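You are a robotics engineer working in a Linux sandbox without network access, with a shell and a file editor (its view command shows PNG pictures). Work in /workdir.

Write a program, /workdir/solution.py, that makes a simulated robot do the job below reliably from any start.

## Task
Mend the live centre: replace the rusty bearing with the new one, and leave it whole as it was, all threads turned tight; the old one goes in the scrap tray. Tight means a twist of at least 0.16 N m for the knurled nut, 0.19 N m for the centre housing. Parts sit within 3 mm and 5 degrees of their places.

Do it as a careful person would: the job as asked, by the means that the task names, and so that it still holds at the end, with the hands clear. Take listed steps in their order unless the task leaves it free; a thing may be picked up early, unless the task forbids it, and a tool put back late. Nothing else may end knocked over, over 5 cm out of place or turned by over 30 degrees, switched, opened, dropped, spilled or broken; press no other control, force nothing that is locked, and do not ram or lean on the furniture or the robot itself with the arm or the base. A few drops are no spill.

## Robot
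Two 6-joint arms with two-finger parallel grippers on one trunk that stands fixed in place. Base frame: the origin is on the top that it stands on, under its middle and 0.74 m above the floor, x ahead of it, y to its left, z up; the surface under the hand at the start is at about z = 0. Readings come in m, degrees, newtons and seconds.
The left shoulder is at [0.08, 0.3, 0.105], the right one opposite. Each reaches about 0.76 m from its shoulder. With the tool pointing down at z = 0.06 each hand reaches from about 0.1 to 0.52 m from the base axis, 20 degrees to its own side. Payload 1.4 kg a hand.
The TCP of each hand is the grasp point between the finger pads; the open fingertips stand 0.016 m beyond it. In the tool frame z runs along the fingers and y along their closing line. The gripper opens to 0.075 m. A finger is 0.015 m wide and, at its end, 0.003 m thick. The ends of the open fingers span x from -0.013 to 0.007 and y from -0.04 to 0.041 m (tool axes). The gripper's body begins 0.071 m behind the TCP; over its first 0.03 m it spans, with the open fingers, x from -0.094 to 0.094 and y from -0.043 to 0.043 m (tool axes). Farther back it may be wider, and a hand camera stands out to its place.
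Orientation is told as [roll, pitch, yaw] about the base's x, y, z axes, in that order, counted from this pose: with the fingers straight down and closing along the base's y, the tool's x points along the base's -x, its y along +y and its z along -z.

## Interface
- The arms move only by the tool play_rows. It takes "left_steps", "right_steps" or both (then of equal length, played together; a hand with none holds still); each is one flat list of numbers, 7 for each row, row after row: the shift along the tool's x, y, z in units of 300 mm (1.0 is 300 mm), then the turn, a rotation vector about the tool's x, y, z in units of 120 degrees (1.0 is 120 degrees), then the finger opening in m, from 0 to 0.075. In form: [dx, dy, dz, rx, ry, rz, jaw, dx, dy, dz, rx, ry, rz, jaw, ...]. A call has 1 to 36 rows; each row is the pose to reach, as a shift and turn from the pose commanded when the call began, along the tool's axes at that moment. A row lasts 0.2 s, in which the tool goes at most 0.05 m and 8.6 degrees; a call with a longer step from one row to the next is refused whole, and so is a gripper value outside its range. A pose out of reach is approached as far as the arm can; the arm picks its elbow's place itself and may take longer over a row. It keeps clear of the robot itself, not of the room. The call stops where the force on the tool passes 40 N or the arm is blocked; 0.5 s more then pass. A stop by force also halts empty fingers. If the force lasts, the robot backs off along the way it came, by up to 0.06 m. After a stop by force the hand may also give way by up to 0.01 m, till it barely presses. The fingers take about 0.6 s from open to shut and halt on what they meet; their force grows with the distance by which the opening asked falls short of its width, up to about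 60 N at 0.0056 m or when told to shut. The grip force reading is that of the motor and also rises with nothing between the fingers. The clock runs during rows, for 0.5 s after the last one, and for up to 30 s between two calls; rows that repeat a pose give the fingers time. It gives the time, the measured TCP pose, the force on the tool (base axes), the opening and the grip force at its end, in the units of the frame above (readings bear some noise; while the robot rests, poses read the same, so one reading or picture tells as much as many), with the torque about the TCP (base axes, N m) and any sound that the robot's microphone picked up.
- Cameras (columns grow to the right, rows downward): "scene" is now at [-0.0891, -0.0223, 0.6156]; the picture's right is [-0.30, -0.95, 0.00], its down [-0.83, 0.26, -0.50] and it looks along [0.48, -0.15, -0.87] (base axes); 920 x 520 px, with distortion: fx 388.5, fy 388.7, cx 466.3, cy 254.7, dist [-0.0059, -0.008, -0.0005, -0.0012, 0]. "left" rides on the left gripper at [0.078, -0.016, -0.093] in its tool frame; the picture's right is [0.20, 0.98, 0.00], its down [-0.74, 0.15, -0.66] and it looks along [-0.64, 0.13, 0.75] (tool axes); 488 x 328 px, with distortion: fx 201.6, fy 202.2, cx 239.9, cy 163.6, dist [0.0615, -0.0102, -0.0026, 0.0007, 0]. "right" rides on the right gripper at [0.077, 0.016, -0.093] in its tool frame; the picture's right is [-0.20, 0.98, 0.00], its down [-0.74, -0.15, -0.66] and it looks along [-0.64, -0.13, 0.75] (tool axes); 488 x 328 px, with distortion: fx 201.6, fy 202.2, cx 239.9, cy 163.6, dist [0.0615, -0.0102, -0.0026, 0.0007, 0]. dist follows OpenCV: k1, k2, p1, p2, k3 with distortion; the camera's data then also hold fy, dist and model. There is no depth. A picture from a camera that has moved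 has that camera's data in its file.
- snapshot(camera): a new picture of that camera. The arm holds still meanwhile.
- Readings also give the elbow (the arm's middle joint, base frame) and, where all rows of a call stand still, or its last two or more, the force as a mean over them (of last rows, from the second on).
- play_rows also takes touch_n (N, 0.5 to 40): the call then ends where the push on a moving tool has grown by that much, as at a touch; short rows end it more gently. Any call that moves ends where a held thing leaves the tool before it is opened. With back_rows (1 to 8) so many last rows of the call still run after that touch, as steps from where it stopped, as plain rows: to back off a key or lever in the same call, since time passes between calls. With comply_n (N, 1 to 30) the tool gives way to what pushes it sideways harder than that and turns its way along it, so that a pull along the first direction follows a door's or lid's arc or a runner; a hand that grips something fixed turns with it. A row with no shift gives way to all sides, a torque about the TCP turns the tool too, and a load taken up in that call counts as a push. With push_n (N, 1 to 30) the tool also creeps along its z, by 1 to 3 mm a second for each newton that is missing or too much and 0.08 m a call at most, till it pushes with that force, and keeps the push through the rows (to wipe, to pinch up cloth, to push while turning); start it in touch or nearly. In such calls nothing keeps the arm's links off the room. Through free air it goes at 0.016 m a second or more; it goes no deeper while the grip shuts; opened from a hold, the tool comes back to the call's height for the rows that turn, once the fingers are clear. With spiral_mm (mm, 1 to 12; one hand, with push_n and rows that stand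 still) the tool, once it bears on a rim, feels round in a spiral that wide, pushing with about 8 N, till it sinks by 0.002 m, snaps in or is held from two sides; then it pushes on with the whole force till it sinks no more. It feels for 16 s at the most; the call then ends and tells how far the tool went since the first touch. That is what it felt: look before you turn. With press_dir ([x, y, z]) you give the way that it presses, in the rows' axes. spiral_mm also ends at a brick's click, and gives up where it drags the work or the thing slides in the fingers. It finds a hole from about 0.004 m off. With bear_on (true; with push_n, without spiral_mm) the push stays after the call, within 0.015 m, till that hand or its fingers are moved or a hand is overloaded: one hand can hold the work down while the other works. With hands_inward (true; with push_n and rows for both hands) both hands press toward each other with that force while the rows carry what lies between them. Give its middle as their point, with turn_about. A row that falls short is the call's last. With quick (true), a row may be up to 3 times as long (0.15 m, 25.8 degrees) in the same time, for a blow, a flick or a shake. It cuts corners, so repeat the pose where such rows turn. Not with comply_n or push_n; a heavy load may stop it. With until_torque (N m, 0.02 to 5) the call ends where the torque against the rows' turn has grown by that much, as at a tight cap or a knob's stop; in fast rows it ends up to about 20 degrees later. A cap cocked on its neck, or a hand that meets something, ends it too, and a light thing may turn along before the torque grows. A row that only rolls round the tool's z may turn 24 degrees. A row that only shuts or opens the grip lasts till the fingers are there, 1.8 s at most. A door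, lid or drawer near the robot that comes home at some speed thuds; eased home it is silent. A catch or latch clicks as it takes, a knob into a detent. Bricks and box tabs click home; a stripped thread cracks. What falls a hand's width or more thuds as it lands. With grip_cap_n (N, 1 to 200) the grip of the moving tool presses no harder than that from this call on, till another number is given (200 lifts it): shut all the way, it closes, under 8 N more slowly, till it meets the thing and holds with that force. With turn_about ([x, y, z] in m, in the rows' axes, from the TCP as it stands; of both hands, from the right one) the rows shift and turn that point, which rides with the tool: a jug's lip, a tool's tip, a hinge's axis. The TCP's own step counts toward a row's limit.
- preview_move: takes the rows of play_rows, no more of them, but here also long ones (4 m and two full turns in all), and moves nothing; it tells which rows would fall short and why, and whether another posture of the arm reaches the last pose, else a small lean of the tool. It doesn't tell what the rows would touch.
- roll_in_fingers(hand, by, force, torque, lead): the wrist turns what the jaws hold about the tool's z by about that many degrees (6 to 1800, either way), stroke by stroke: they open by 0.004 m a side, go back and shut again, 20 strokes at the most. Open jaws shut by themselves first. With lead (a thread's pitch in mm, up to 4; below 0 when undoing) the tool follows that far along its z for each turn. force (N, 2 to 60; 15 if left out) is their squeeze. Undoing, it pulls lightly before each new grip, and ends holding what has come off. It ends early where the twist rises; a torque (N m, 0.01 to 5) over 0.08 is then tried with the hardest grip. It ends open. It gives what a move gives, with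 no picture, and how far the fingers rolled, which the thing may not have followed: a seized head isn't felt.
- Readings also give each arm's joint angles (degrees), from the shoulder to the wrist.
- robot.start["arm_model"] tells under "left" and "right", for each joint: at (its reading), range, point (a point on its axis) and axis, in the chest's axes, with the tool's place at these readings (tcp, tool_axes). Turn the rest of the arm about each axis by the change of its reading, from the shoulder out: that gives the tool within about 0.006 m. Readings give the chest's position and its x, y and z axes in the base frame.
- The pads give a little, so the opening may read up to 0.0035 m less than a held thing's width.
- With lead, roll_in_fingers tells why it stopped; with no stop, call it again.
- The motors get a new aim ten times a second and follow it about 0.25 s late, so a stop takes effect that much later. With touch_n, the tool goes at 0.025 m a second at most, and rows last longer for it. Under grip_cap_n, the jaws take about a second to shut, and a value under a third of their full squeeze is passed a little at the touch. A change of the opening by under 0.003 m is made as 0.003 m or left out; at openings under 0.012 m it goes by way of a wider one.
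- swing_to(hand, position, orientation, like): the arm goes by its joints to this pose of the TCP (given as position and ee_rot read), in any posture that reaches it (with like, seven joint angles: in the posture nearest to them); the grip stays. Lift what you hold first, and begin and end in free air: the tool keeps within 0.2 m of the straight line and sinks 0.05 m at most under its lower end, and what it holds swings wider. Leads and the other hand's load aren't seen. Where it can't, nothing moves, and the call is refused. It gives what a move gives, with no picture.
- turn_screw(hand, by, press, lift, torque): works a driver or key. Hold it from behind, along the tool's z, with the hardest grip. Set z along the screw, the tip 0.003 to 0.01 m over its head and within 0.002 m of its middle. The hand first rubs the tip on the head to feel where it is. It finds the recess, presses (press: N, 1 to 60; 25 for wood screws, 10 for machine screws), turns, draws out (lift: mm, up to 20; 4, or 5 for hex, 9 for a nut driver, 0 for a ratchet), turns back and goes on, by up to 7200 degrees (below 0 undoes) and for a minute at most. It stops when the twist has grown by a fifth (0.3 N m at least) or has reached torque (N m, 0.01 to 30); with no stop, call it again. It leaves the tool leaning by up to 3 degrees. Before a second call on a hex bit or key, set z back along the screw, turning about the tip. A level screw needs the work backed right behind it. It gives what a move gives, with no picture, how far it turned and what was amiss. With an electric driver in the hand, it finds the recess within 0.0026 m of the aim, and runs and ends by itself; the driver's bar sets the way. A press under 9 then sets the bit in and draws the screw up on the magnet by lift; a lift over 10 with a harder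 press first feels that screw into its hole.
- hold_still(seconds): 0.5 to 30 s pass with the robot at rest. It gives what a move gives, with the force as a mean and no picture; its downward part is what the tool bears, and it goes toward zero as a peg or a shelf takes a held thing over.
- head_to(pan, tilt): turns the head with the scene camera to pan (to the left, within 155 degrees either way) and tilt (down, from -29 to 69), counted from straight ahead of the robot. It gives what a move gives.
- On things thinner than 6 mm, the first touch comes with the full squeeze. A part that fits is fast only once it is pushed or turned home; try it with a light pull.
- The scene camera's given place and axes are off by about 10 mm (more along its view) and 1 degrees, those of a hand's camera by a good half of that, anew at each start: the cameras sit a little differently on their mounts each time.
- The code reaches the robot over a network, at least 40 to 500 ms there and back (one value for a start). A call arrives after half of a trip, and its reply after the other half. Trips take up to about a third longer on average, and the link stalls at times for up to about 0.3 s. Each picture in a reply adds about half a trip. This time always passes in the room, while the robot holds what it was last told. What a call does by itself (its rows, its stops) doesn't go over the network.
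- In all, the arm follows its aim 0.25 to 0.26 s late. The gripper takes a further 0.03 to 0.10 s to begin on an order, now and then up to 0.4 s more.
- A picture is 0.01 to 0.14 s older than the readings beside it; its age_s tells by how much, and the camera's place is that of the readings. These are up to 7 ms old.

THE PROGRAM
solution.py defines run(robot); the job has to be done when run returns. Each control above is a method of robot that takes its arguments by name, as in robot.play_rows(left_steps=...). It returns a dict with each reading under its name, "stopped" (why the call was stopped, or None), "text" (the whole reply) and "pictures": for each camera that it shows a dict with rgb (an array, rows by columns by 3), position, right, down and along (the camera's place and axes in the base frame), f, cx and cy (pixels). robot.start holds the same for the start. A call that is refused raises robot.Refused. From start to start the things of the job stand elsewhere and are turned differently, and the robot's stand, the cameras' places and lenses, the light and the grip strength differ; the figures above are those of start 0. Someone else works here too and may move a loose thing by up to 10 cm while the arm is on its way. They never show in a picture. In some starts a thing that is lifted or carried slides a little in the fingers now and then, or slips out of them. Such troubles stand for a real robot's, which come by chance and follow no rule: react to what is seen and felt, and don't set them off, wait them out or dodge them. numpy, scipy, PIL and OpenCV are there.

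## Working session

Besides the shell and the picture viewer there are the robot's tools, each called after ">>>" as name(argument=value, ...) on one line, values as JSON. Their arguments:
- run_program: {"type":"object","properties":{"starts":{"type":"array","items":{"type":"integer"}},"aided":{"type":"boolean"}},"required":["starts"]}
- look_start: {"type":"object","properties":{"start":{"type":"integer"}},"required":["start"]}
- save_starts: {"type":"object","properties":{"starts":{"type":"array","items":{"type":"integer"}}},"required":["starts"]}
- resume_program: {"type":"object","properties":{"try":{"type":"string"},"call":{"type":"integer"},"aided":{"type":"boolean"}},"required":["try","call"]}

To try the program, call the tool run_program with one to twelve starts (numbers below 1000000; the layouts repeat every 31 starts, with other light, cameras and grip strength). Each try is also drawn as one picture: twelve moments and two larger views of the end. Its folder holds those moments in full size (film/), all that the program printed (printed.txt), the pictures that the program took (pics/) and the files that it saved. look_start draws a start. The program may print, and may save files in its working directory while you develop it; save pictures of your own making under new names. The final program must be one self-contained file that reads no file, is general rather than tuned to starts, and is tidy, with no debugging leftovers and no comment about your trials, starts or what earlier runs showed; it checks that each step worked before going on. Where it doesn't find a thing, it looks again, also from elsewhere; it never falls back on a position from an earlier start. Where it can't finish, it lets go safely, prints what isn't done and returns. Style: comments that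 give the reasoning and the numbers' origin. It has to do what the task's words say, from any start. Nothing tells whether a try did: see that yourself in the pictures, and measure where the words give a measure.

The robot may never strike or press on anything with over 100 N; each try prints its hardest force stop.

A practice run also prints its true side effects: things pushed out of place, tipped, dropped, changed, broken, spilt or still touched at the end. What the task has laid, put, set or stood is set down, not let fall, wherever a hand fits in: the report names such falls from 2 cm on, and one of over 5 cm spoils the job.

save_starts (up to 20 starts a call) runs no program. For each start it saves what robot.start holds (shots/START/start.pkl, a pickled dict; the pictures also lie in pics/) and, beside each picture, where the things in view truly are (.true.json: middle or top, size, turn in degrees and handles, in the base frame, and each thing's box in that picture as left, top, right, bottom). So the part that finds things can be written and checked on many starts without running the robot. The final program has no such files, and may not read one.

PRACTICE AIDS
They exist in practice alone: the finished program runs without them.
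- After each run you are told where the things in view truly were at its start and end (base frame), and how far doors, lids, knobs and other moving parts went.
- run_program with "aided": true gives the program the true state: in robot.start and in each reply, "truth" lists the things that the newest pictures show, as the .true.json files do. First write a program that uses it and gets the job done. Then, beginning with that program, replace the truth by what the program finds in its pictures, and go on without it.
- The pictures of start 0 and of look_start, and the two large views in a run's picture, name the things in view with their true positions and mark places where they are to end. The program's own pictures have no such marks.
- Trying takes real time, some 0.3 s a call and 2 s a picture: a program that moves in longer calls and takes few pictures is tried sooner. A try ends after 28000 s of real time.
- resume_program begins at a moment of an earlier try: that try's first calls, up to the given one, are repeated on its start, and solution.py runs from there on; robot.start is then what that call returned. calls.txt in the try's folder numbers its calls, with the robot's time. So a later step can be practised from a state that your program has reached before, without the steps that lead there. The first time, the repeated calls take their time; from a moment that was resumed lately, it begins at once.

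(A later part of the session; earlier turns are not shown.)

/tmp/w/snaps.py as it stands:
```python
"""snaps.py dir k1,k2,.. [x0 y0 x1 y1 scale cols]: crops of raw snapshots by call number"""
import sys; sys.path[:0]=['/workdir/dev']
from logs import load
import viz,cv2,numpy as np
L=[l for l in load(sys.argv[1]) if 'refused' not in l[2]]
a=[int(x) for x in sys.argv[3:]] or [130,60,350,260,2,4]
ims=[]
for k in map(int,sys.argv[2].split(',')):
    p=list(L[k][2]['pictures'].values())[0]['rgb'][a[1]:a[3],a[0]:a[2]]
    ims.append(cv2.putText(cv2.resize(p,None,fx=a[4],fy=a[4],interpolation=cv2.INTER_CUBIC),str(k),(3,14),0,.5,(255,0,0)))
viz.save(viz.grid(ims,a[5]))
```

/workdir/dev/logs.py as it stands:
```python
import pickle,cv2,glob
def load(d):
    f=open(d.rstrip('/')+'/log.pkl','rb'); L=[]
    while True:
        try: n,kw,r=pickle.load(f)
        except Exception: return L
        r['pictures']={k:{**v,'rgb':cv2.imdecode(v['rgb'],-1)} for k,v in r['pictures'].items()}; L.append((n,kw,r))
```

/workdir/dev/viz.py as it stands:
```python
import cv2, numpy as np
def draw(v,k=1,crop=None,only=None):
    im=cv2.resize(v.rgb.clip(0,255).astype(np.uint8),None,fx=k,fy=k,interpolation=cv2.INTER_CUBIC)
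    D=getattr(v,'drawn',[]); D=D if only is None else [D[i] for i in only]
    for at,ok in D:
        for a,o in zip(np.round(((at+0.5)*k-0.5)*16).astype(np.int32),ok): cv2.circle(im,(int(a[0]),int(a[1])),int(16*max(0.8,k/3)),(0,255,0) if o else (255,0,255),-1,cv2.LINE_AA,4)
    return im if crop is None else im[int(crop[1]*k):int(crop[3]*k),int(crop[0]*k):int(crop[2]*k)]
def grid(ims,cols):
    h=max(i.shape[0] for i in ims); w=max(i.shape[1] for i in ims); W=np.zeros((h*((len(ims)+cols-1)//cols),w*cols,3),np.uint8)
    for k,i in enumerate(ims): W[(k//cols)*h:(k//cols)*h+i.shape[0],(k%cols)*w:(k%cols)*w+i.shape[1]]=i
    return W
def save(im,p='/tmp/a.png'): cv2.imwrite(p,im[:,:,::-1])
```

```bash
cd /workdir; cat dev/aims.py | head -40; python3 dev/aims.py runs/029_start5 491 502
```

```text
"""aims(dir): yields (k, side, q_before, aims(rows x 6), q_after, reply, kw)"""
import sys,builtins; sys.path[:0]=['/workdir/dev','/workdir/dev/src']
from logs import load
builtins.say=lambda *a:None
from g_job import *
np.set_printoptions(precision=2,suppress=True,linewidth=200)
def aims(d):
    L=load(d)
    class R: start=L[0][2]
    A={s:Arm(R,s) for s in('left','right')}; M={}; k=0
    for name,kw,r in L[1:]:
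        if 'refused' in r: continue
        k+=1
        if name=='swing_to':
            s=kw['hand']; M[s]=frame(np.array(kw['position']),Rotation.from_euler('xyz',kw['orientation'],degrees=True).as_matrix()@TOOL_DOWN); A[s].read(r)
        if name=='play_rows':
            s='left' if 'left_steps' in kw else 'right'; a=A[s]; rows=np.array(kw[s+'_steps']).reshape(-1,7); q0=a.q.copy(); a0=a.chain.joints(M[s])
            Ms=M[s]@nudge(np.c_[rows[:,:3]*.3,rows[:,3:6]*np.radians(120)]); a.read(r); M[s]=Ms[-1]
            if 'commanded pose is now' in r['text']: M[s]=a.chain.forward(a.q)
            yield k,a,q0,a0,a.chain.joints(Ms),a.q.copy(),r,kw
if __name__=='__main__':
    for k,a,q0,a0,am,q,r,kw in aims(sys.argv[1]):
        if int(sys.argv[2])<=k<=int(sys.argv[3]): print(k,len(am),'dq',q-q0,'daim',am[-1]-a0,'lead',am[-1]-q,'Fz',a.force[2])Traceback (most recent call last):
  File "/workdir/dev/aims.py", line 23, in <module>
    if int(sys.argv[2])<=k<=int(sys.argv[3]): print(k,len(am),'dq',q-q0,'daim',am[-1]-a0,'lead',am[-1]-q,'Fz',a.force[2])
                                                                                                              ^^^^^^^
AttributeError: 'Arm' object has no attribute 'force'
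```

```bash
cd /workdir; sed -i "s/,'Fz',a.force\[2\])/,'q',q,'F',r[a.side+'_contact_force'])/" dev/aims.py; python3 dev/aims.py runs/029_start5 489 502; sed -n 1005,1022p runs/029_start5/out.txt | cut -c1-200
```

```text
489 4 dq [-0.09  1.    0.88 -1.13  0.16 -0.08] daim [ 0.05  3.24  2.92 -1.92  0.03  0.04] lead [ 0.86  1.08  1.63 -5.89  1.6   2.94] q [ 36.08 -45.2  125.53  64.61  90.79  -1.14] F [-6.2, -4.7, 10.5]
490 3 dq [-2.81  1.02  1.87 -0.33 -2.   -3.28] daim [-3.4   0.3   1.16  4.38 -3.4  -4.47] lead [ 0.27  0.36  0.92 -1.17  0.2   1.75] q [ 33.27 -44.18 127.4   64.28  88.79  -4.42] F [-0.4, 0.3, 1.1]
491 5 dq [  2.87  23.17 -14.92  16.74   2.04   3.31] daim [  2.62  23.49 -17.18  18.99   2.3    3.89] lead [ 0.02  0.68 -1.34  1.07  0.46  2.33] q [ 36.14 -21.01 112.48  81.02  90.83  -1.11] F [-1.3, -1.4, -2.1]
493 7 dq [  6.36  -3.87   2.8    5.17  -6.95 -63.83] daim [  6.64  -5.17   5.13   3.58  -9.42 -65.67] lead [ 0.3  -0.62  0.98 -0.52 -2.01  0.49] q [ 42.5  -24.88 115.28  86.19  83.88 -64.94] F [0.9, -0.3, 2.9]
494 3 dq [-1.4   2.22 -1.2  -1.21 -0.69  0.51] daim [-2.3   3.63 -3.3  -2.97  0.    2.51] lead [-0.6   0.79 -1.12 -2.28 -1.32  2.49] q [ 41.1  -22.66 114.09  84.98  83.19 -64.43] F [-0.9, -1.4, -0.4]
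495 3 dq [ 1.43 -2.14 -0.08 -0.7  -0.6   0.13] daim [ 2.3  -3.63  0.05 -0.2  -0.12  0.24] lead [ 0.27 -0.71 -0.99 -1.79 -0.84  2.59] q [ 42.53 -24.8  114.    84.28  82.58 -64.3 ] F [0.3, -1.0, -1.1]
496 3 dq [-1.06  1.41  0.38 -0.7   1.19  0.78] daim [-2.06  3.55  3.25  0.02  2.06  0.24] lead [-0.72  1.43  1.88 -1.07  0.03  2.05] q [ 41.46 -23.38 114.38  83.59  83.77 -63.52] F [2.9, 1.7, 13.1]
497 3 dq [-0.77  0.99 -0.69  2.14 -1.36 -1.66] daim [-0.97  0.78 -3.77  3.24 -1.81 -3.92] lead [-0.92  1.22 -1.2   0.03 -0.42 -0.2 ] q [ 40.69 -22.4  113.7   85.73  82.42 -65.18] F [-5.2, -0.6, -0.6]
498 8 dq [-11.9   -1.78   1.22  -2.07  13.69 120.78] daim [-11.57  -3.99   3.73  -0.35  15.69 125.85] lead [-0.59 -0.99  1.31  1.74  1.58  4.86] q [ 28.79 -24.17 114.91  83.66  96.11  55.6 ] F [1.4, 4.4, 3.2]
499 10 dq [  13.64   -0.75    0.54    2.08  -12.56 -120.49] daim [  14.56   -0.1    -0.02    0.27  -15.88 -124.92] lead [ 0.33 -0.34  0.76 -0.07 -1.73  0.43] q [ 42.44 -24.92 115.45  85.74  83.54 -64.89] F [2.2, 0.1, 2.8]
500 3 dq [ 0.08  2.72 -1.55 -0.83 -0.72  0.9 ] daim [-0.    3.44 -3.23 -3.16  0.    3.1 ] lead [ 0.24  0.38 -0.92 -2.41 -1.02  2.62] q [ 42.52 -22.2  113.9   84.91  82.82 -63.98] F [-0.7, -2.1, -1.3]
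501 3 dq [ 0.39 -1.81  0.84 -0.82  0.35  0.3 ] daim [ 0.52 -3.41  3.43 -0.1   2.21 -0.21] lead [ 0.37 -1.23  1.67 -1.7   0.84  2.12] q [ 42.9  -24.01 114.74  84.1   83.18 -63.69] F [3.6, 2.3, 6.2]
502 8 dq [-14.24  -0.19   0.19  -0.84  13.85 119.67] daim [-15.07   0.07  -0.18   3.    13.67 122.27] lead [-0.46 -0.97  1.3   2.15  0.66  4.72] q [ 28.66 -24.2  114.93  83.26  97.03  55.98] F [1.4, 4.4, 2.4]
=== centre housing: mount
  stance yaw_rel 0 tilt 35 room 72
    #460 t=832.1 play_ r n=12 p=[404.3, -528.0, 199.4] e=[-2.0, -16.8, -31.4] F=[-4.2, 2.5, -3.4] Tz=0.02 o=0.0595 g=0.1 
    #461 snapshot right
  loose centre housing [0.65: o0.65 c0.58 t0.77] [0.3944, -0.5286, 0.0008, -0.0] off [-3.45  3.93 -4.26] tint [-0.78 -0.01 -0.01]
    #462 t=834.9 play_ r n=8 p=[399.5, -525.0, 119.5] e=[-2.5, -35.0, -31.2] F=[2.8, -1.8, 1.2] Tz=0.04 o=0.0595 g=0.1 
    #463 t=836.2 play_ r n=3 p=[399.7, -525.5, 119.2] e=[-2.5, -35.5, -31.3] F=[2.8, -1.8, 1.0] Tz=0.04 o=0.0595 g=0.1 
    #464 t=837.5 play_ r n=3 p=[398.2, -526.7, 120.2] e=[-2.5, -35.6, -31.5] F=[2.1, -1.4, 1.3] Tz=0.04 o=0.0595 g=0.2 
    #465 snapshot right
  loose centre housing [0.58: o0.58 c0.77 t0.83] [0.3934, -0.5291, 0.0024, -0.0] off [-0.98 -0.49  1.64] tint [-1.26 -0.06 -0.03]
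    #466 t=839.2 play_ r n=3 p=[394.8, -525.6, 120.8] e=[-2.0, -35.4, -32.2] F=[3.2, -2.4, 1.0] Tz=0.0 o=0.0595 g=0.0 
    #467 t=840.5 play_ r n=3 p=[392.9, -526.3, 120.1] e=[-1.7, -35.1, -32.5] F=[3.9, -1.8, 0.3] Tz=0.01 o=0.0595 g=0.1 
    #468 t=841.9 play_ r n=3 p=[392.1, -528.7, 121.2] e=[-2.4, -35.4, -32.7] F=[2.3, -1.4, 1.0] Tz=0.1 o=0.0595 g=0.0 
    #469 snapshot right
  loose centre housing [0.64: o0.64 c0.79 t0.82] [0.3933, -0.5287, 0.0027, 0.0] off [-0.12  0.42  0.3 ] tint [-1.27 -0.05 -0.03]
    #470 t=843.8 play_ r n=3 p=[393.1, -527.7, 121.4] e=[-2.2, -35.5, -32.6] F=[1.4, -1.9, 0.4] Tz=0.0 o=0.0224 g=51.7 
    #471 t=845.7 play_ r n=6 p=[404.2, -533.5, 167.6] e=[-1.9, -36.8, -32.6] F=[-3.5, 2.9, -8.7] Tz=-0.03 o=0.0224 g=51.9 
        T centre housing [0.4, -0.53, 0.124] tilt 1 z [0.045, 0.203]
```

```bash
cd /workdir; sed -n 1077,1180p runs/029_start25/out.txt | cut -c1-250
```

```text
=== centre housing: mount
  stance yaw_rel 25 tilt 35 room 130
    #481 t=814.2 play_ r n=16 p=[196.1, -624.7, 193.3] e=[1.0, -16.6, -41.5] F=[-0.9, 4.8, -2.9] Tz=-0.05 o=0.0602 g=0.0 
    #482 snapshot right
  loose centre housing [0.30: o0.30 c0.25 t0.23] [0.1671, -0.6199, 0.0004, -0.0] off [-3.46  4.14 -5.32] tint [-0.52  0.01 -0.01]
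PRINT Looking for the centre housing.
    #483 snapshot right
  spy centre housing [0.12: o0.12 c0.21 t0.41] [0.237, -0.718, -0.0003, 0.0] tint [-0.58 -0.37 -0.05]
    #484 t=818.0 play_ r n=11 p=[279.7, -294.9, 413.4] e=[-1.0, -67.0, 6.6] F=[-0.6, -1.9, -2.0] Tz=0.03 o=0.0403 g=0.1 
    #485 t=819.1 head_ r n=0 p=[279.7, -295.1, 413.6] e=[-0.9, -67.0, 6.4] F=[-0.3, -1.3, -1.9] Tz=0.05 o=0.0403 g=0.0 
    #486 snapshot scene
  feet [1.00: o1.00 c0.99 t1.00] [0.0013, -0.0023, 0.003, 0.0042, 0.0051, 0.0006]
  spy centre housing [0.96: o0.96 c0.89 t0.72] [0.1608, -0.6073, 0.0001, 0.0] tint [-1.35 -0.03 -0.04]
  stance yaw_rel 25 tilt 35 room 118
    #487 t=822.7 play_ r n=11 p=[186.6, -608.9, 186.8] e=[1.4, -16.2, -42.4] F=[-0.5, 3.5, -2.1] Tz=-0.01 o=0.0602 g=0.1 
    #488 snapshot right
  loose centre housing [0.74: o0.74 c0.61 t0.76] [0.1654, -0.619, 0.0013, 0.0] off [  4.59 -11.66   1.31] tint [-0.72  0.   -0.01]
  stance yaw_rel 25 tilt 35 room 127
    #489 t=824.5 play_ r n=4 p=[192.0, -622.3, 186.8] e=[1.4, -16.3, -42.1] F=[1.8, -2.9, 1.2] Tz=-0.05 o=0.0602 g=0.1 
    #490 snapshot right
  loose centre housing [0.56: o0.64 c0.38 t0.54] [0.1648, -0.6184, 0.0016, -0.0] off [-0.58  0.61  0.32] tint [-0.58  0.02 -0.01]
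    #491 t=826.8 play_ r n=7 p=[190.3, -621.7, 118.8] e=[-0.3, -36.4, -41.2] F=[1.3, -2.6, 0.7] Tz=-0.06 o=0.0602 g=0.1 
    #492 t=828.4 play_ r n=5 p=[188.6, -620.0, 118.9] e=[0.0, -36.6, -41.1] F=[1.2, -2.5, 0.6] Tz=-0.04 o=0.0602 g=0.2 
    #493 t=830.0 play_ r n=5 p=[188.3, -618.3, 118.3] e=[0.0, -36.5, -41.1] F=[0.8, -3.1, 0.3] Tz=-0.04 o=0.0602 g=0.0 
    #494 snapshot right
  loose centre housing [0.55: o0.55 c0.81 t0.90] [0.165, -0.6201, 0.002, -0.0] off [ 0.18 -1.68  0.35] tint [-1.11 -0.07 -0.03]
    #495 t=831.8 play_ r n=5 p=[186.0, -617.1, 117.5] e=[0.2, -36.1, -41.1] F=[0.5, -1.8, 1.6] Tz=-0.04 o=0.0602 g=0.1 
    #496 t=833.4 play_ r n=5 p=[185.5, -616.8, 117.3] e=[0.1, -36.0, -40.9] F=[1.3, -3.0, 1.5] Tz=-0.05 o=0.0602 g=0.1 
    #497 t=835.0 play_ r n=5 p=[184.7, -617.0, 117.4] e=[0.0, -36.0, -41.0] F=[1.0, -3.5, 1.3] Tz=-0.05 o=0.0602 g=0.0 
    #498 snapshot right
  loose centre housing [0.58: o0.58 c0.82 t0.90] [0.165, -0.6201, 0.002, -0.0] off [ 0.01 -0.07  0.04] tint [-1.11 -0.08 -0.03]
    #499 t=836.9 play_ r n=3 p=[205.2, -617.3, 119.5] e=[-4.1, -36.6, -34.6] F=[-1.7, -2.3, 1.6] Tz=0.05 o=0.0175 g=52.2 
        T centre housing [0.181, -0.598, 0.08] tilt 6 z [0.0, 0.16]
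    #500 t=838.7 play_ r n=6 p=[237.6, -615.7, 173.8] e=[-1.0, -40.4, -32.9] F=[-0.9, 0.5, -8.6] Tz=0.01 o=0.0175 g=52.1 
        T centre housing [0.214, -0.599, 0.131] tilt 2 z [0.052, 0.21]
=== centre housing: mount
  stance yaw_rel 25 tilt 35 room 13
    #501 t=843.2 play_ r n=18 p=[231.7, -159.2, 300.2] e=[0.1, -42.8, 69.2] F=[1.1, -1.1, -3.6] Tz=0.04 o=0.0175 g=52.1 
        T centre housing [0.223, -0.186, 0.26] tilt 2 z [0.181, 0.339]
    #502 t=844.8 play_ r n=5 p=[192.6, -78.2, 258.7] e=[1.7, -40.5, 85.2] F=[1.5, -0.3, -3.9] Tz=0.09 o=0.0175 g=52.0 
        T centre housing [0.192, -0.108, 0.22] tilt 1 z [0.141, 0.298]
    #503 t=846.0 play_ r n=3 p=[185.4, -86.6, 263.9] e=[-0.6, -42.7, 86.5] F=[1.3, 0.1, -3.4] Tz=0.06 o=0.0175 g=51.6 
        T centre housing [0.186, -0.115, 0.223] tilt 2 z [0.144, 0.302]
    #504 snapshot right
  held centre housing [0.30: o0.30 c0.78 t0.78] [-0.0004, 0.0013, -0.0012, -0.0125, 0.1351, 0.0] tint [-1.19  0.    0.  ]
  held centre housing [0.45: o0.45 c0.76 t0.75] [-0.0014, 0.0011, 0.0022, -0.0254, 0.1109, 0.0] tint [-1.18  0.01 -0.  ]
  grasp [93.34  0.   79.88] level at 35.5
  held est-true mm [ 5.46 -1.79 -3.63] tilt est 5.7 true 2
  stance yaw_rel 25 tilt 35 room 13
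    #505 t=847.7 play_ r n=3 p=[192.2, -78.5, 259.6] e=[1.0, -41.2, 85.5] F=[-1.0, -1.7, -9.2] Tz=0.02 o=0.0175 g=51.8 
        T centre housing [0.192, -0.107, 0.22] tilt 1 z [0.141, 0.298]
    #506 snapshot right
  held centre housing [0.35: o0.35 c0.81 t0.79] [-0.0003, 0.0014, -0.0004, -0.0139, 0.1271, 0.0] tint [-1.2  -0.   -0.01]
  held centre housing [0.56: o0.56 c0.75 t0.76] [-0.0011, 0.0009, 0.0023, -0.0281, 0.1077, 0.0] tint [-1.19 -0.02 -0.02]
  grasp [93.34  0.   79.88] level at 35.5
  held est-true mm [ 5.2  -2.79 -3.93] tilt est 5.0 true 1
  stance yaw_rel 25 tilt 35 room 13
    #507 t=849.4 play_ r n=3 p=[183.9, -88.3, 261.5] e=[0.3, -41.9, 86.0] F=[2.0, 1.1, -3.8] Tz=-0.02 o=0.0175 g=52.0 
        T centre housing [0.185, -0.117, 0.221] tilt 2 z [0.143, 0.3]
    #508 snapshot right
  held centre housing [0.33: o0.33 c0.79 t0.78] [-0.0003, 0.0012, -0.0021, -0.0118, 0.1436, 0.0] tint [-1.19 -0.   -0.  ]
  held centre housing [0.38: o0.38 c0.76 t0.75] [-0.0016, 0.0003, 0.0048, -0.0371, 0.0872, 0.0] tint [-1.18  0.01 -0.01]
  grasp [93.34  0.   79.88] level at 35.5
  held est-true mm [ 4.27 -2.18 -3.74] tilt est 5.2 true 2
  plumb miss [4.54 1.78] over 11.5
    #509 t=851.5 play_ r n=5 p=[181.4, -83.8, 264.1] e=[0.6, -43.7, 88.1] F=[0.4, 0.9, -4.5] Tz=0.03 o=0.0175 g=51.8 
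        T centre housing [0.182, -0.11, 0.223] tilt 2 z [0.144, 0.302]
  plumb miss [ 7.27 -6.51] over 13.4
    #510 t=853.1 play_ r n=5 p=[181.4, -85.5, 263.1] e=[-0.1, -43.4, 89.5] F=[0.0, 0.9, -5.5] Tz=0.01 o=0.0175 g=52.7 
        T centre housing [0.182, -0.113, 0.222] tilt 2 z [0.143, 0.301]
  plumb miss [ 5.93 -3.72] over 12.6
    #511 t=854.8 play_ r n=5 p=[183.1, -85.4, 263.5] e=[-1.4, -43.6, 91.4] F=[0.7, 1.6, -4.8] Tz=-0.02 o=0.0175 g=52.0 
        T centre housing [0.185, -0.112, 0.223] tilt 3 z [0.143, 0.302]
  plumb miss [ 2.19 -4.23] over 12.9
    #512 t=856.4 play_ r n=5 p=[181.4, -86.9, 262.8] e=[-1.3, -43.7, 92.8] F=[-0.1, 1.4, -5.4] Tz=0.01 o=0.0175 g=52.1 
        T centre housing [0.183, -0.114, 0.222] tilt 3 z [0.143, 0.301]
  plumb miss [ 3.76 -2.73] over 12.3
    #513 t=858.0 play_ r n=5 p=[180.8, -87.3, 263.5] e=[-1.7, -44.2, 94.8] F=[-0.2, 1.7, -4.9] Tz=0.0 o=0.0175 g=52.1 
  plumb miss [ 3.51 -3.62] over 12.7
  held est-true mm [ 6.05 -2.06 -3.75] tilt est 6.7 true 3
    #514 t=859.6 play_ r n=5 p=[193.6, -74.4, 234.1] e=[3.9, -39.3, 92.6] F=[-1.0, -0.2, -7.2] Tz=-0.04 o=0.0175 g=52.3 
        T centre housing [0.195, -0.104, 0.196] tilt 3 z [0.116, 0.275]
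  dipped to [  0.7    2.95 -14.53]
    #515 t=861.2 play_ r n=5 p=[187.9, -78.1, 221.6] e=[0.4, -40.1, 85.8] F=[4.1, 1.5, -3.1] Tz=0.06 o=0.0171 g=52.1 
        T centre housing [0.189, -0.108, 0.182] tilt 2 z [0.104, 0.261]
PRINT Centre housing: the centre housing slipped out; trying again.
=== centre housing: mount
    #516 t=862.6 play_ r n=3 p=[191.8, -80.7, 222.2] e=[1.6, -41.2, 85.3] F=[-0.2, 2.2, 2.0] Tz=-0.08 o=0.0553 g=0.0 
        T centre housing [0.19, -0.11, 0.129] tilt 0 z [0.051, 0.207]
    #517 t=863.7 head_ r n=0 p=[191.8, -80.8, 222.1] e=[1.6, -41.2, 85.3] F=[-0.7, 1.3, 2.9] Tz=-0.03 o=0.0553 g=0.1 
    #518 snapshot scene
  feet [1.00: o1.00 c0.99 t1.00] [0.0013, -0.0026, 0.0031, 0.0038, 0.0051, 0.0005]
  watch [0.56: o0.56 c0.68 t0.90] [0.2134, -0.1197, 0.0021, -0.0]
  stance yaw_rel 55 tilt 35 room -2
PRINT Centre housing: the hand has no room there; trying again.
=== centre housing: mount
    #519 t=865.0 play_ r n=2 p=[189.1, -84.7, 224.1] e=[-0.6, -42.0, 87.9] F=[1.8, 1.8, 1.7] Tz=-0.06 o=0.0553 g=0.1 
    #520 t=866.1 head_ r n=0 p=[189.2, -84.8, 224.0] e=[-0.6, -42.0, 88.0] F=[1.1, 2.3, 1.5] Tz=-0.04 o=0.0553 g=0.1 
    #521 snapshot scene
  feet [1.00: o1.00 c0.98 t1.00] [0.0013, -0.0022, 0.003, 0.0043, 0.0051, 0.0006]
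  watch [0.60: o0.60 c0.68 t0.90] [0.2133, -0.1199, 0.0017, -0.0]
  stance yaw_rel 55 tilt 35 room -2
PRINT Centre housing: the hand has no room there; trying again.
=== centre housing: mount
```

```bash
cd /workdir; grep -n "mounted knurled" runs/029_start22/out.txt | head -4| cut -c1-200;  sed -n 340,460p runs/029_start22/out.txt | cut -c1-200
```

```text
281:  mounted knurled nut [0.61: o0.61 c0.97 t0.89] [0.1853, 0.1928, 0.1177, 0.0] off [-5.04  2.58  2.67] tint [-1.14 -0.31 -0.08]
344:  mounted knurled nut [0.79: o0.79 c0.96 t0.95] [0.1911, 0.1902, 0.1238, -0.0] off [ 0.78 -0.   -0.31] tint [-1.11 -0.36 -0.09]
3499:  mounted knurled nut [0.24: o0.24 c0.49 t0.43] [0.1906, 0.1892, 0.1265, 0.0] off [ 0.33 -1.03  2.35] tint [-0.21 -0.05 -0.  ]
    #152 t=332.9 play_ l n=11 p=[184.4, 189.7, 137.7] e=[-2.4, 0.9, -35.4] F=[-1.1, 1.4, -2.1] Tz=0.04 o=0.049 g=0.0 
    #153 t=334.4 play_ l n=3 p=[183.5, 190.2, 141.9] e=[-2.4, 1.0, -36.5] F=[-1.5, 1.9, -2.5] Tz=0.03 o=0.049 g=0.0 
    #154 snapshot left
  fixture [1.00: o1.00 c1.00 t0.98]  [-0.42  0.98 -0.01 -0.72 -1.88  3.65 -0.87 -2.03  1.78 -0.04 -0.76] shift [ 0.46 -0.02 -0.07  0.09  0.03]
  mounted knurled nut [0.79: o0.79 c0.96 t0.95] [0.1911, 0.1902, 0.1238, -0.0] off [ 0.78 -0.   -0.31] tint [-1.11 -0.36 -0.09]
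    #155 t=337.4 play_ l n=3 p=[183.8, 190.9, 142.1] e=[-2.4, 1.1, -36.3] F=[-1.5, 0.6, 0.1] Tz=0.04 o=0.0286 g=34.6 
    #156 t=339.5 play_ l n=6 p=[183.3, 189.9, 151.7] e=[-2.3, 1.2, -20.7] F=[0.5, 0.1, -2.3] Tz=-0.06 o=0.0286 g=34.7 
        T knurled nut [0.189, 0.19, 0.139] tilt 0 z [0.132, 0.145]
    #157 t=340.6 play_ l n=1 p=[177.8, 193.2, 160.2] e=[-2.1, 0.7, -20.9] F=[0.1, 1.3, -2.2] Tz=-0.02 o=0.0286 g=35.1 
        T knurled nut [0.183, 0.193, 0.147] tilt 1 z [0.141, 0.154]
=== knurled nut: park
  stance yaw_rel 0 tilt -1 room 32
    #158 t=343.3 play_ l n=7 p=[202.1, 74.6, 77.2] e=[-2.6, 1.2, -52.5] F=[0.1, -0.2, 0.6] Tz=0.05 o=0.0286 g=34.1 
        T knurled nut [0.209, 0.074, 0.065] tilt 1 z [0.059, 0.071]
    #159 snapshot left
  held knurled nut [0.86: o0.86 c0.92 t0.76] [0.0013, 0.0003, -0.0017, 0.0003, 0.0038, 0.0] tint [-1.53 -0.34 -0.08]
  grasp [-4.07  0.29 19.7 ] level at -0.3
  held est-true mm [ 0.72 -1.83 -1.94] tilt est 0.5 true 1
  bare 175 [0, 0, 0, 0, 0, 0]
    #160 t=345.9 play_ l n=5 p=[202.4, 76.3, 33.8] e=[-2.6, 0.8, -52.3] F=[0.0, -0.8, 0.6] Tz=0.01 o=0.0286 g=34.9 
        T knurled nut [0.209, 0.075, 0.021] tilt 0 z [0.015, 0.028]
    #161 t=347.9 play_ l n=5 p=[202.0, 77.5, 18.1] e=[-2.6, 1.1, -52.2] F=[-0.9, -1.8, 7.1] Tz=0.04 o=0.0286 g=34.7 
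        T knurled nut [0.208, 0.077, 0.006] tilt 0 z [0.0, 0.012]
    #162 t=349.1 play_ l n=2 p=[202.1, 77.5, 17.9] e=[-2.6, 1.1, -52.2] F=[0.0, -2.0, 9.6] Tz=0.0 o=0.0286 g=34.5 
  touch: over -2.5 depth 9 side [-1.42 -0.37]
    #163 t=350.8 play_ l n=3 p=[203.9, 78.7, 17.8] e=[-2.1, 1.0, -52.4] F=[1.9, 0.4, 5.0] Tz=0.03 o=0.0435 g=0.1 
    #164 t=352.4 play_ l n=3 p=[204.2, 80.0, 53.0] e=[-2.4, 1.4, -52.3] F=[0.1, -0.6, -2.1] Tz=0.0 o=0.0435 g=0.1 
  stance yaw_rel 0 tilt 0 room 32
    #165 t=354.2 play_ l n=4 p=[202.6, 74.4, 44.2] e=[-2.6, 0.1, -52.3] F=[0.6, 1.3, 0.9] Tz=-0.05 o=0.0473 g=0.0 
    #166 snapshot left
  loose knurled nut [0.88: o0.88 c0.98 t0.98] [0.2086, 0.0757, -0.0012, 0.0] off [0.04 1.01 1.39] tint [-0.98 -0.36 -0.08]
    #167 t=356.7 play_ l n=5 p=[202.1, 74.6, 23.5] e=[-2.7, 0.3, -53.0] F=[0.5, 0.3, 1.8] Tz=0.02 o=0.0473 g=0.1 
    #168 t=358.4 play_ l n=4 p=[201.9, 75.8, 17.1] e=[-2.4, 0.5, -53.0] F=[1.2, -1.4, 11.4] Tz=0.04 o=0.0473 g=0.1 
  touch: over 1.7 depth 5 side [-1.35 -0.22]
    #169 t=360.7 play_ l n=3 p=[201.1, 74.9, 17.6] e=[-2.6, 0.4, -53.2] F=[1.0, -0.6, 6.6] Tz=0.0 o=0.0286 g=33.9 
    #170 t=362.3 play_ l n=3 p=[197.7, 75.0, 46.2] e=[-2.3, 0.8, -53.1] F=[0.7, 1.2, -2.1] Tz=-0.03 o=0.0286 g=33.8 
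        T knurled nut [0.204, 0.075, 0.034] tilt 0 z [0.027, 0.04]
  stance yaw_rel 0 tilt 0 room 42
    #171 t=364.6 play_ l n=6 p=[177.7, 193.1, 161.9] e=[-2.5, -2.1, -34.6] F=[1.2, -1.5, 1.6] Tz=0.05 o=0.0286 g=33.8 
        T knurled nut [0.182, 0.194, 0.151] tilt 3 z [0.144, 0.157]
    #172 t=366.2 play_ l n=3 p=[179.4, 192.8, 152.2] e=[-2.5, -1.8, -36.3] F=[-0.9, -1.1, 0.9] Tz=0.05 o=0.0286 g=33.8 
        T knurled nut [0.184, 0.193, 0.141] tilt 3 z [0.134, 0.148]
    #173 snapshot left
  fixture [1.00: o1.00 c1.00 t0.98]  [-0.4   0.97 -0.02 -0.65 -1.85  3.65 -0.7  -2.01  1.65 -0.03 -0.76] shift [-0.04  0.16 -0.02  0.02 -0.05]
  held knurled nut [0.74: o0.74 c0.88 t0.95] [0.0001, 0.0002, -0.0001, 0.0002, -0.0011, 0.0] tint [-1.11 -0.37 -0.09]
  held knurled nut [0.91: o0.91 c0.88 t0.95] [0.0004, 0.0003, -0.0002, 0.0001, -0.0478, 0.0] tint [-1.11 -0.37 -0.09]
  grasp [-1.61  0.29 18.39] level at -2.9
  held est-true mm [ 1.24 -0.07 -0.54] tilt est 5.1 true 3
  plumb miss [-1.32  0.85] over 5.8
    #174 t=368.9 play_ l n=5 p=[177.8, 194.4, 151.6] e=[-2.3, -0.9, -36.5] F=[-0.1, 0.6, 0.2] Tz=-0.04 o=0.0286 g=34.2 
        T knurled nut [0.183, 0.195, 0.14] tilt 2 z [0.134, 0.147]
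  plumb miss [-0.04 -0.59] over 5.2
  held est-true mm [ 1.15 -0.8  -0.14] tilt est 4.4 true 2
    #175 t=370.8 play_ l n=5 p=[179.1, 193.1, 142.7] e=[-2.0, 3.3, -36.5] F=[-0.7, -0.2, 6.5] Tz=0.01 o=0.0286 g=34.1 
        T knurled nut [0.183, 0.194, 0.131] tilt 2 z [0.125, 0.138]
  dipped to [-0.69  0.8  -4.18]
    #176 t=372.6 play_ l n=5 p=[178.0, 194.7, 141.3] e=[-1.1, 0.9, -81.0] F=[-0.1, -0.7, 4.5] Tz=0.05 o=0.0286 g=34.0 
    #177 t=373.9 play_ l n=2 p=[177.6, 196.1, 146.3] e=[-2.6, 1.6, -80.8] F=[-1.8, 1.4, -2.2] Tz=0.03 o=0.0286 g=34.8 
        T knurled nut [0.184, 0.194, 0.136] tilt 2 z [0.129, 0.142]
  pull: rose 4.7
PRINT The knurled nut did not go on; trying again.
    #178 t=376.0 play_ l n=6 p=[178.3, 193.9, 158.2] e=[-2.2, 0.9, -26.9] F=[-0.4, -0.2, -2.9] Tz=-0.02 o=0.0286 g=33.6 
        T knurled nut [0.182, 0.194, 0.146] tilt 1 z [0.14, 0.152]
  stance yaw_rel 0 tilt -3 room 42
    #179 t=377.5 play_ l n=3 p=[179.8, 189.7, 154.3] e=[-2.3, 0.9, -36.7] F=[-0.9, 1.9, -1.8] Tz=0.0 o=0.0286 g=34.1 
        T knurled nut [0.184, 0.192, 0.143] tilt 1 z [0.137, 0.149]
    #180 snapshot left
  fixture [1.00: o1.00 c1.00 t0.98]  [-0.38  0.95 -0.07 -0.63 -1.96  3.6  -0.51 -2.06  1.57 -0.04 -0.76] shift [0.46 0.17 0.17 0.06 0.05]
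  held knurled nut [0.74: o0.74 c0.80 t0.92] [0.0004, 0.0, -0.0004, 0.0004, -0.0023, 0.0] tint [-1.24 -0.36 -0.09]
  held knurled nut [0.62: o0.62 c0.87 t0.92] [-0.0009, 0.0, 0.0039, 0.0004, -0.0966, 0.0] tint [-1.21 -0.36 -0.09]
  grasp [-2.06  0.32 18.77] level at -3.0
  held est-true mm [ 2.31 -1.07 -1.33] tilt est 2.6 true 1
  plumb miss [-2.48  2.9 ] over 7.0
    #181 t=380.1 play_ l n=5 p=[177.7, 193.6, 154.9] e=[-1.9, 2.0, -36.9] F=[-0.3, 0.3, -0.7] Tz=0.01 o=0.0286 g=34.3 
        T knurled nut [0.183, 0.194, 0.143] tilt 1 z [0.137, 0.149]
  plumb miss [-0.86 -0.69] over 7.8
    #182 t=382.0 play_ l n=5 p=[177.3, 192.5, 154.9] e=[-2.2, 2.0, -37.0] F=[-0.7, -0.2, -1.7] Tz=0.06 o=0.0286 g=34.3 
  plumb miss [-0.28  0.66] over 7.6
    #183 t=384.0 play_ l n=5 p=[176.9, 193.7, 155.3] e=[-1.9, 2.3, -37.0] F=[-1.7, 0.6, -3.0] Tz=0.03 o=0.0286 g=34.5 
  plumb miss [ 0.12 -0.75] over 8.0
    #184 t=385.9 play_ l n=5 p=[176.8, 193.0, 155.3] e=[-2.1, 2.2, -37.0] F=[-1.0, 0.7, -1.3] Tz=0.0 o=0.0286 g=34.2 
  plumb miss [0.2  0.06] over 8.1
  held est-true mm [ 1.57 -0.2  -1.22] tilt est 1.5 true 1
    #185 t=387.8 play_ l n=5 p=[179.5, 190.6, 143.8] e=[-2.0, 8.0, -36.9] F=[-1.6, 0.6, 2.5] Tz=0.04 o=0.0286 g=34.3 
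        T knurled nut [0.183, 0.192, 0.132] tilt 6 z [0.124, 0.14]
  dipped to [-0.46  0.3  -3.77]
    #186 t=389.7 play_ l n=5 p=[177.6, 193.8, 142.1] e=[-1.2, 5.9, -81.3] F=[1.1, -1.8, 3.0] Tz=0.02 o=0.0286 g=34.1 
        T knurled nut [0.183, 0.194, 0.132] tilt 6 z [0.124, 0.14]
    #187 t=391.0 play_ l n=2 p=[176.6, 195.0, 149.8] e=[-0.9, 4.1, -81.4] F=[-0.4, 0.1, -3.0] Tz=0.0 o=0.0286 g=33.6 
        T knurled nut [0.183, 0.192, 0.139] tilt 4 z [0.132, 0.147]
  pull: rose 7.6
PRINT The knurled nut did not go on; trying again.
    #188 t=393.1 play_ l n=6 p=[178.0, 193.2, 159.5] e=[-2.4, 2.0, -27.0] F=[0.4, 0.1, -2.5] Tz=-0.04 o=0.0286 g=34.3 
        T knurled nut [0.182, 0.194, 0.147] tilt 0 z [0.141, 0.153]
  stance yaw_rel 0 tilt -3 room 42
    #189 t=394.6 play_ l n=3 p=[178.3, 191.4, 156.7] e=[-2.5, 0.4, -37.0] F=[1.3, -1.2, 1.5] Tz=0.04 o=0.0286 g=34.4 
        T knurled nut [0.182, 0.192, 0.145] tilt 1 z [0.139, 0.152]
    #190 snapshot left
  fixture [1.00: o1.00 c1.00 t0.98]  [-0.42  0.96 -0.05 -0.57 -1.81  3.69 -0.56 -2.1   1.57 -0.03 -0.76] shift [-0.63 -0.23 -0.08 -0.13 -0.1 ]
  held knurled nut [0.74: o0.74 c0.82 t0.93] [0.0003, 0.0001, -0.0, 0.0004, -0.0033, 0.0] tint [-1.19 -0.37 -0.08]
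  held knurled nut [0.67: o0.67 c0.86 t0.93] [-0.0008, 0.0001, 0.0026, 0.0004, -0.0595, 0.0] tint [-1.18 -0.37 -0.08]
  grasp [-1.93  0.38 18.4 ] level at -3.0
  held est-true mm [ 2.24 -0.08 -0.58] tilt est 2.9 true 1
  plumb miss [0.54 2.39] over 9.8
    #191 t=397.2 play_ l n=5 p=[177.1, 194.6, 157.0] e=[-1.7, 1.0, -37.3] F=[1.3, -1.1, 0.9] Tz=0.0 o=0.0286 g=34.1 
        T knurled nut [0.182, 0.195, 0.145] tilt 1 z [0.139, 0.152]
  plumb miss [ 1.06 -0.42] over 10.3
    #192 t=399.1 play_ l n=5 p=[177.9, 194.2, 156.6] e=[-1.5, 0.8, -37.3] F=[1.3, -0.9, 1.5] Tz=0.01 o=0.0286 g=34.0 
  plumb miss [ 0.27 -0.41] over 9.9
  held est-true mm [ 1.46 -0.39 -0.47] tilt est 2.9 true 2
    #193 t=401.1 play_ l n=5 p=[179.5, 191.5, 143.0] e=[-1.4, 6.8, -37.3] F=[-0.4, 0.0, 6.3] Tz=0.01 o=0.0286 g=34.1 
        T knurled nut [0.184, 0.193, 0.132] tilt 4 z [0.124, 0.139]
  dipped to [-0.74  0.04 -3.85]
    #194 t=403.0 play_ l n=5 p=[177.5, 193.8, 141.6] e=[-1.0, 4.6, -81.9] F=[1.2, 0.1, 3.6] Tz=0.03 o=0.0286 g=34.1 
    #195 t=404.3 play_ l n=2 p=[175.9, 195.1, 148.9] e=[-1.5, 4.0, -82.1] F=[0.0, -1.8, -2.9] Tz=0.01 o=0.0286 g=34.1 
        T knurled nut [0.182, 0.193, 0.138] tilt 3 z [0.131, 0.145]
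  pull: rose 7.0
PRINT The knurled nut did not go on; trying again.
    #196 t=406.3 play_ l n=6 p=[179.6, 193.1, 158.1] e=[-2.1, 2.1, -26.7] F=[0.1, -0.8, -1.9] Tz=-0.04 o=0.0286 g=34.2 
        T knurled nut [0.183, 0.194, 0.146] tilt 1 z [0.14, 0.152]
  stance yaw_rel 0 tilt -3 room 42
```

```bash
cd /workdir; python3 dev/aims.py runs/029_start25 491 501; grep -n "T centre housing" runs/029_start25/out.txt | sed -n 25,50p | cut -c1-120; python3 /tmp/w/snaps.py runs/029_start25 482,490,494,498
```

```text
491 7 dq [ -4.73 -18.44  40.63 -40.22  -9.7   -1.17] daim [ -5.31 -17.89  39.54 -39.14 -10.58  -1.57] lead [-4.76 -3.58  2.22 -0.05 -1.6  -2.46] q [-73.39  -4.05 113.92  38.03  71.82 -26.86] F [1.3, -2.6, 0.7]
492 5 dq [-0.48 -0.46  0.45  0.12 -0.63 -0.44] daim [-0.24 -0.24  0.24  2.57 -0.24 -0.24] lead [-4.53 -3.35  2.01  2.39 -1.22 -2.26] q [-73.87  -4.51 114.37  38.15  71.19 -27.3 ] F [1.2, -2.5, 0.6]
493 5 dq [ 0.08 -0.3   0.34  0.05  0.04  0.01] daim [-0.24 -0.24  0.24  0.24 -0.06 -0.24] lead [-4.85 -3.3   1.91  2.58 -1.32 -2.52] q [-73.79  -4.81 114.7   38.2   71.23 -27.29] F [0.8, -3.1, 0.3]
495 5 dq [-0.38  0.01 -0.01  0.54 -0.14 -0.43] daim [-0.28  0.12 -0.17  0.29 -0.09 -0.28] lead [-4.76 -3.18  1.76  2.34 -1.27 -2.36] q [-74.16  -4.8  114.69  38.74  71.1  -27.72] F [0.5, -1.8, 1.6]
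496 5 dq [-0.02 -0.01  0.01  0.11  0.01 -0.26] daim [-0.24 -0.24  0.16  0.16 -0.04 -0.22] lead [-4.98 -3.41  1.91  2.39 -1.31 -2.32] q [-74.18  -4.81 114.7   38.84  71.1  -27.98] F [1.3, -3.0, 1.5]
497 5 dq [-0.1  -0.08  0.07 -0.01  0.09  0.06] daim [-0.11 -0.24  0.16  0.13 -0.04 -0.14] lead [-4.99 -3.57  1.99  2.54 -1.45 -2.52] q [-74.28  -4.89 114.77  38.83  71.2  -27.92] F [1.0, -3.5, 1.3]
499 3 dq [ 4.46 -0.01  0.1  -2.17  2.28 -0.97] daim [ 6.05  1.08 -0.19 -3.76  2.95  0.49] lead [-3.4  -2.48  1.71  0.95 -0.78 -1.05] q [-69.82  -4.9  114.87  36.65  73.48 -28.89] F [-1.7, -2.3, 1.6]
500 6 dq [  2.96   1.   -11.91   8.57  -3.83   1.92] daim [  2.99  -1.45 -16.1    8.02  -4.71   2.52] lead [-3.37 -4.94 -2.48  0.4  -1.66 -0.46] q [-66.86  -3.89 102.96  45.22  69.65 -26.97] F [-0.9, 0.5, -8.6]
501 18 dq [ 91.37 -17.38 -18.2   37.98  -8.31  -9.03] daim [ 97.58 -15.31 -15.61  32.64  -3.08  -3.56] lead [ 2.85 -2.88  0.1  -4.94  3.57  5.01] q [ 24.51 -21.27  84.77  83.21  61.34 -36.  ] F [1.1, -1.1, -3.6]
168:        T centre housing [0.188, -0.11, 0.157] tilt 2 z [0.078, 0.236]
171:        T centre housing [0.188, -0.111, 0.138] tilt 2 z [0.059, 0.217]
174:        T centre housing [0.19, -0.11, 0.129] tilt 0 z [0.051, 0.207]
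185:        T centre housing [0.191, -0.109, 0.14] tilt 1 z [0.062, 0.219]
187:        T centre housing [0.194, -0.105, 0.22] tilt 2 z [0.141, 0.299]
190:        T centre housing [0.188, -0.114, 0.213] tilt 4 z [0.133, 0.293]
199:        T centre housing [0.185, -0.116, 0.211] tilt 3 z [0.131, 0.291]
204:        T centre housing [0.187, -0.116, 0.211] tilt 3 z [0.131, 0.291]
207:        T centre housing [0.186, -0.118, 0.21] tilt 3 z [0.131, 0.29]
211:        T centre housing [0.192, -0.111, 0.189] tilt 3 z [0.11, 0.269]
214:        T centre housing [0.188, -0.111, 0.174] tilt 2 z [0.095, 0.253]
217:        T centre housing [0.188, -0.112, 0.155] tilt 1 z [0.076, 0.234]
220:        T centre housing [0.188, -0.111, 0.135] tilt 2 z [0.055, 0.214]
223:        T centre housing [0.19, -0.11, 0.129] tilt 0 z [0.051, 0.207]
235:        T centre housing [0.191, -0.108, 0.142] tilt 2 z [0.063, 0.221]
237:        T centre housing [0.192, -0.105, 0.221] tilt 2 z [0.142, 0.3]
242:        T centre housing [0.243, -0.51, 0.148] tilt 1 z [0.069, 0.226]
244:        T centre housing [0.132, -0.58, 0.131] tilt 1 z [0.052, 0.21]
250:        T centre housing [0.133, -0.58, 0.084] tilt 2 z [0.005, 0.164]
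252:        T centre housing [0.136, -0.591, 0.081] tilt 9 z [-0.002, 0.163]
261:        T centre housing [0.138, -0.598, 0.117] tilt 9 z [0.035, 0.199]
265:        T centre housing [0.165, -0.615, 0.137] tilt 2 z [0.058, 0.216]
272:        T centre housing [0.162, -0.607, 0.09] tilt 1 z [0.011, 0.168]
274:        T centre housing [0.164, -0.612, 0.079] tilt 1 z [0.0, 0.157]
277:        T centre housing [0.162, -0.611, 0.078] tilt 0 z [0.0, 0.156]
1109:        T centre housing [0.181, -0.598, 0.08] tilt 6 z [0.0, 0.16]
```

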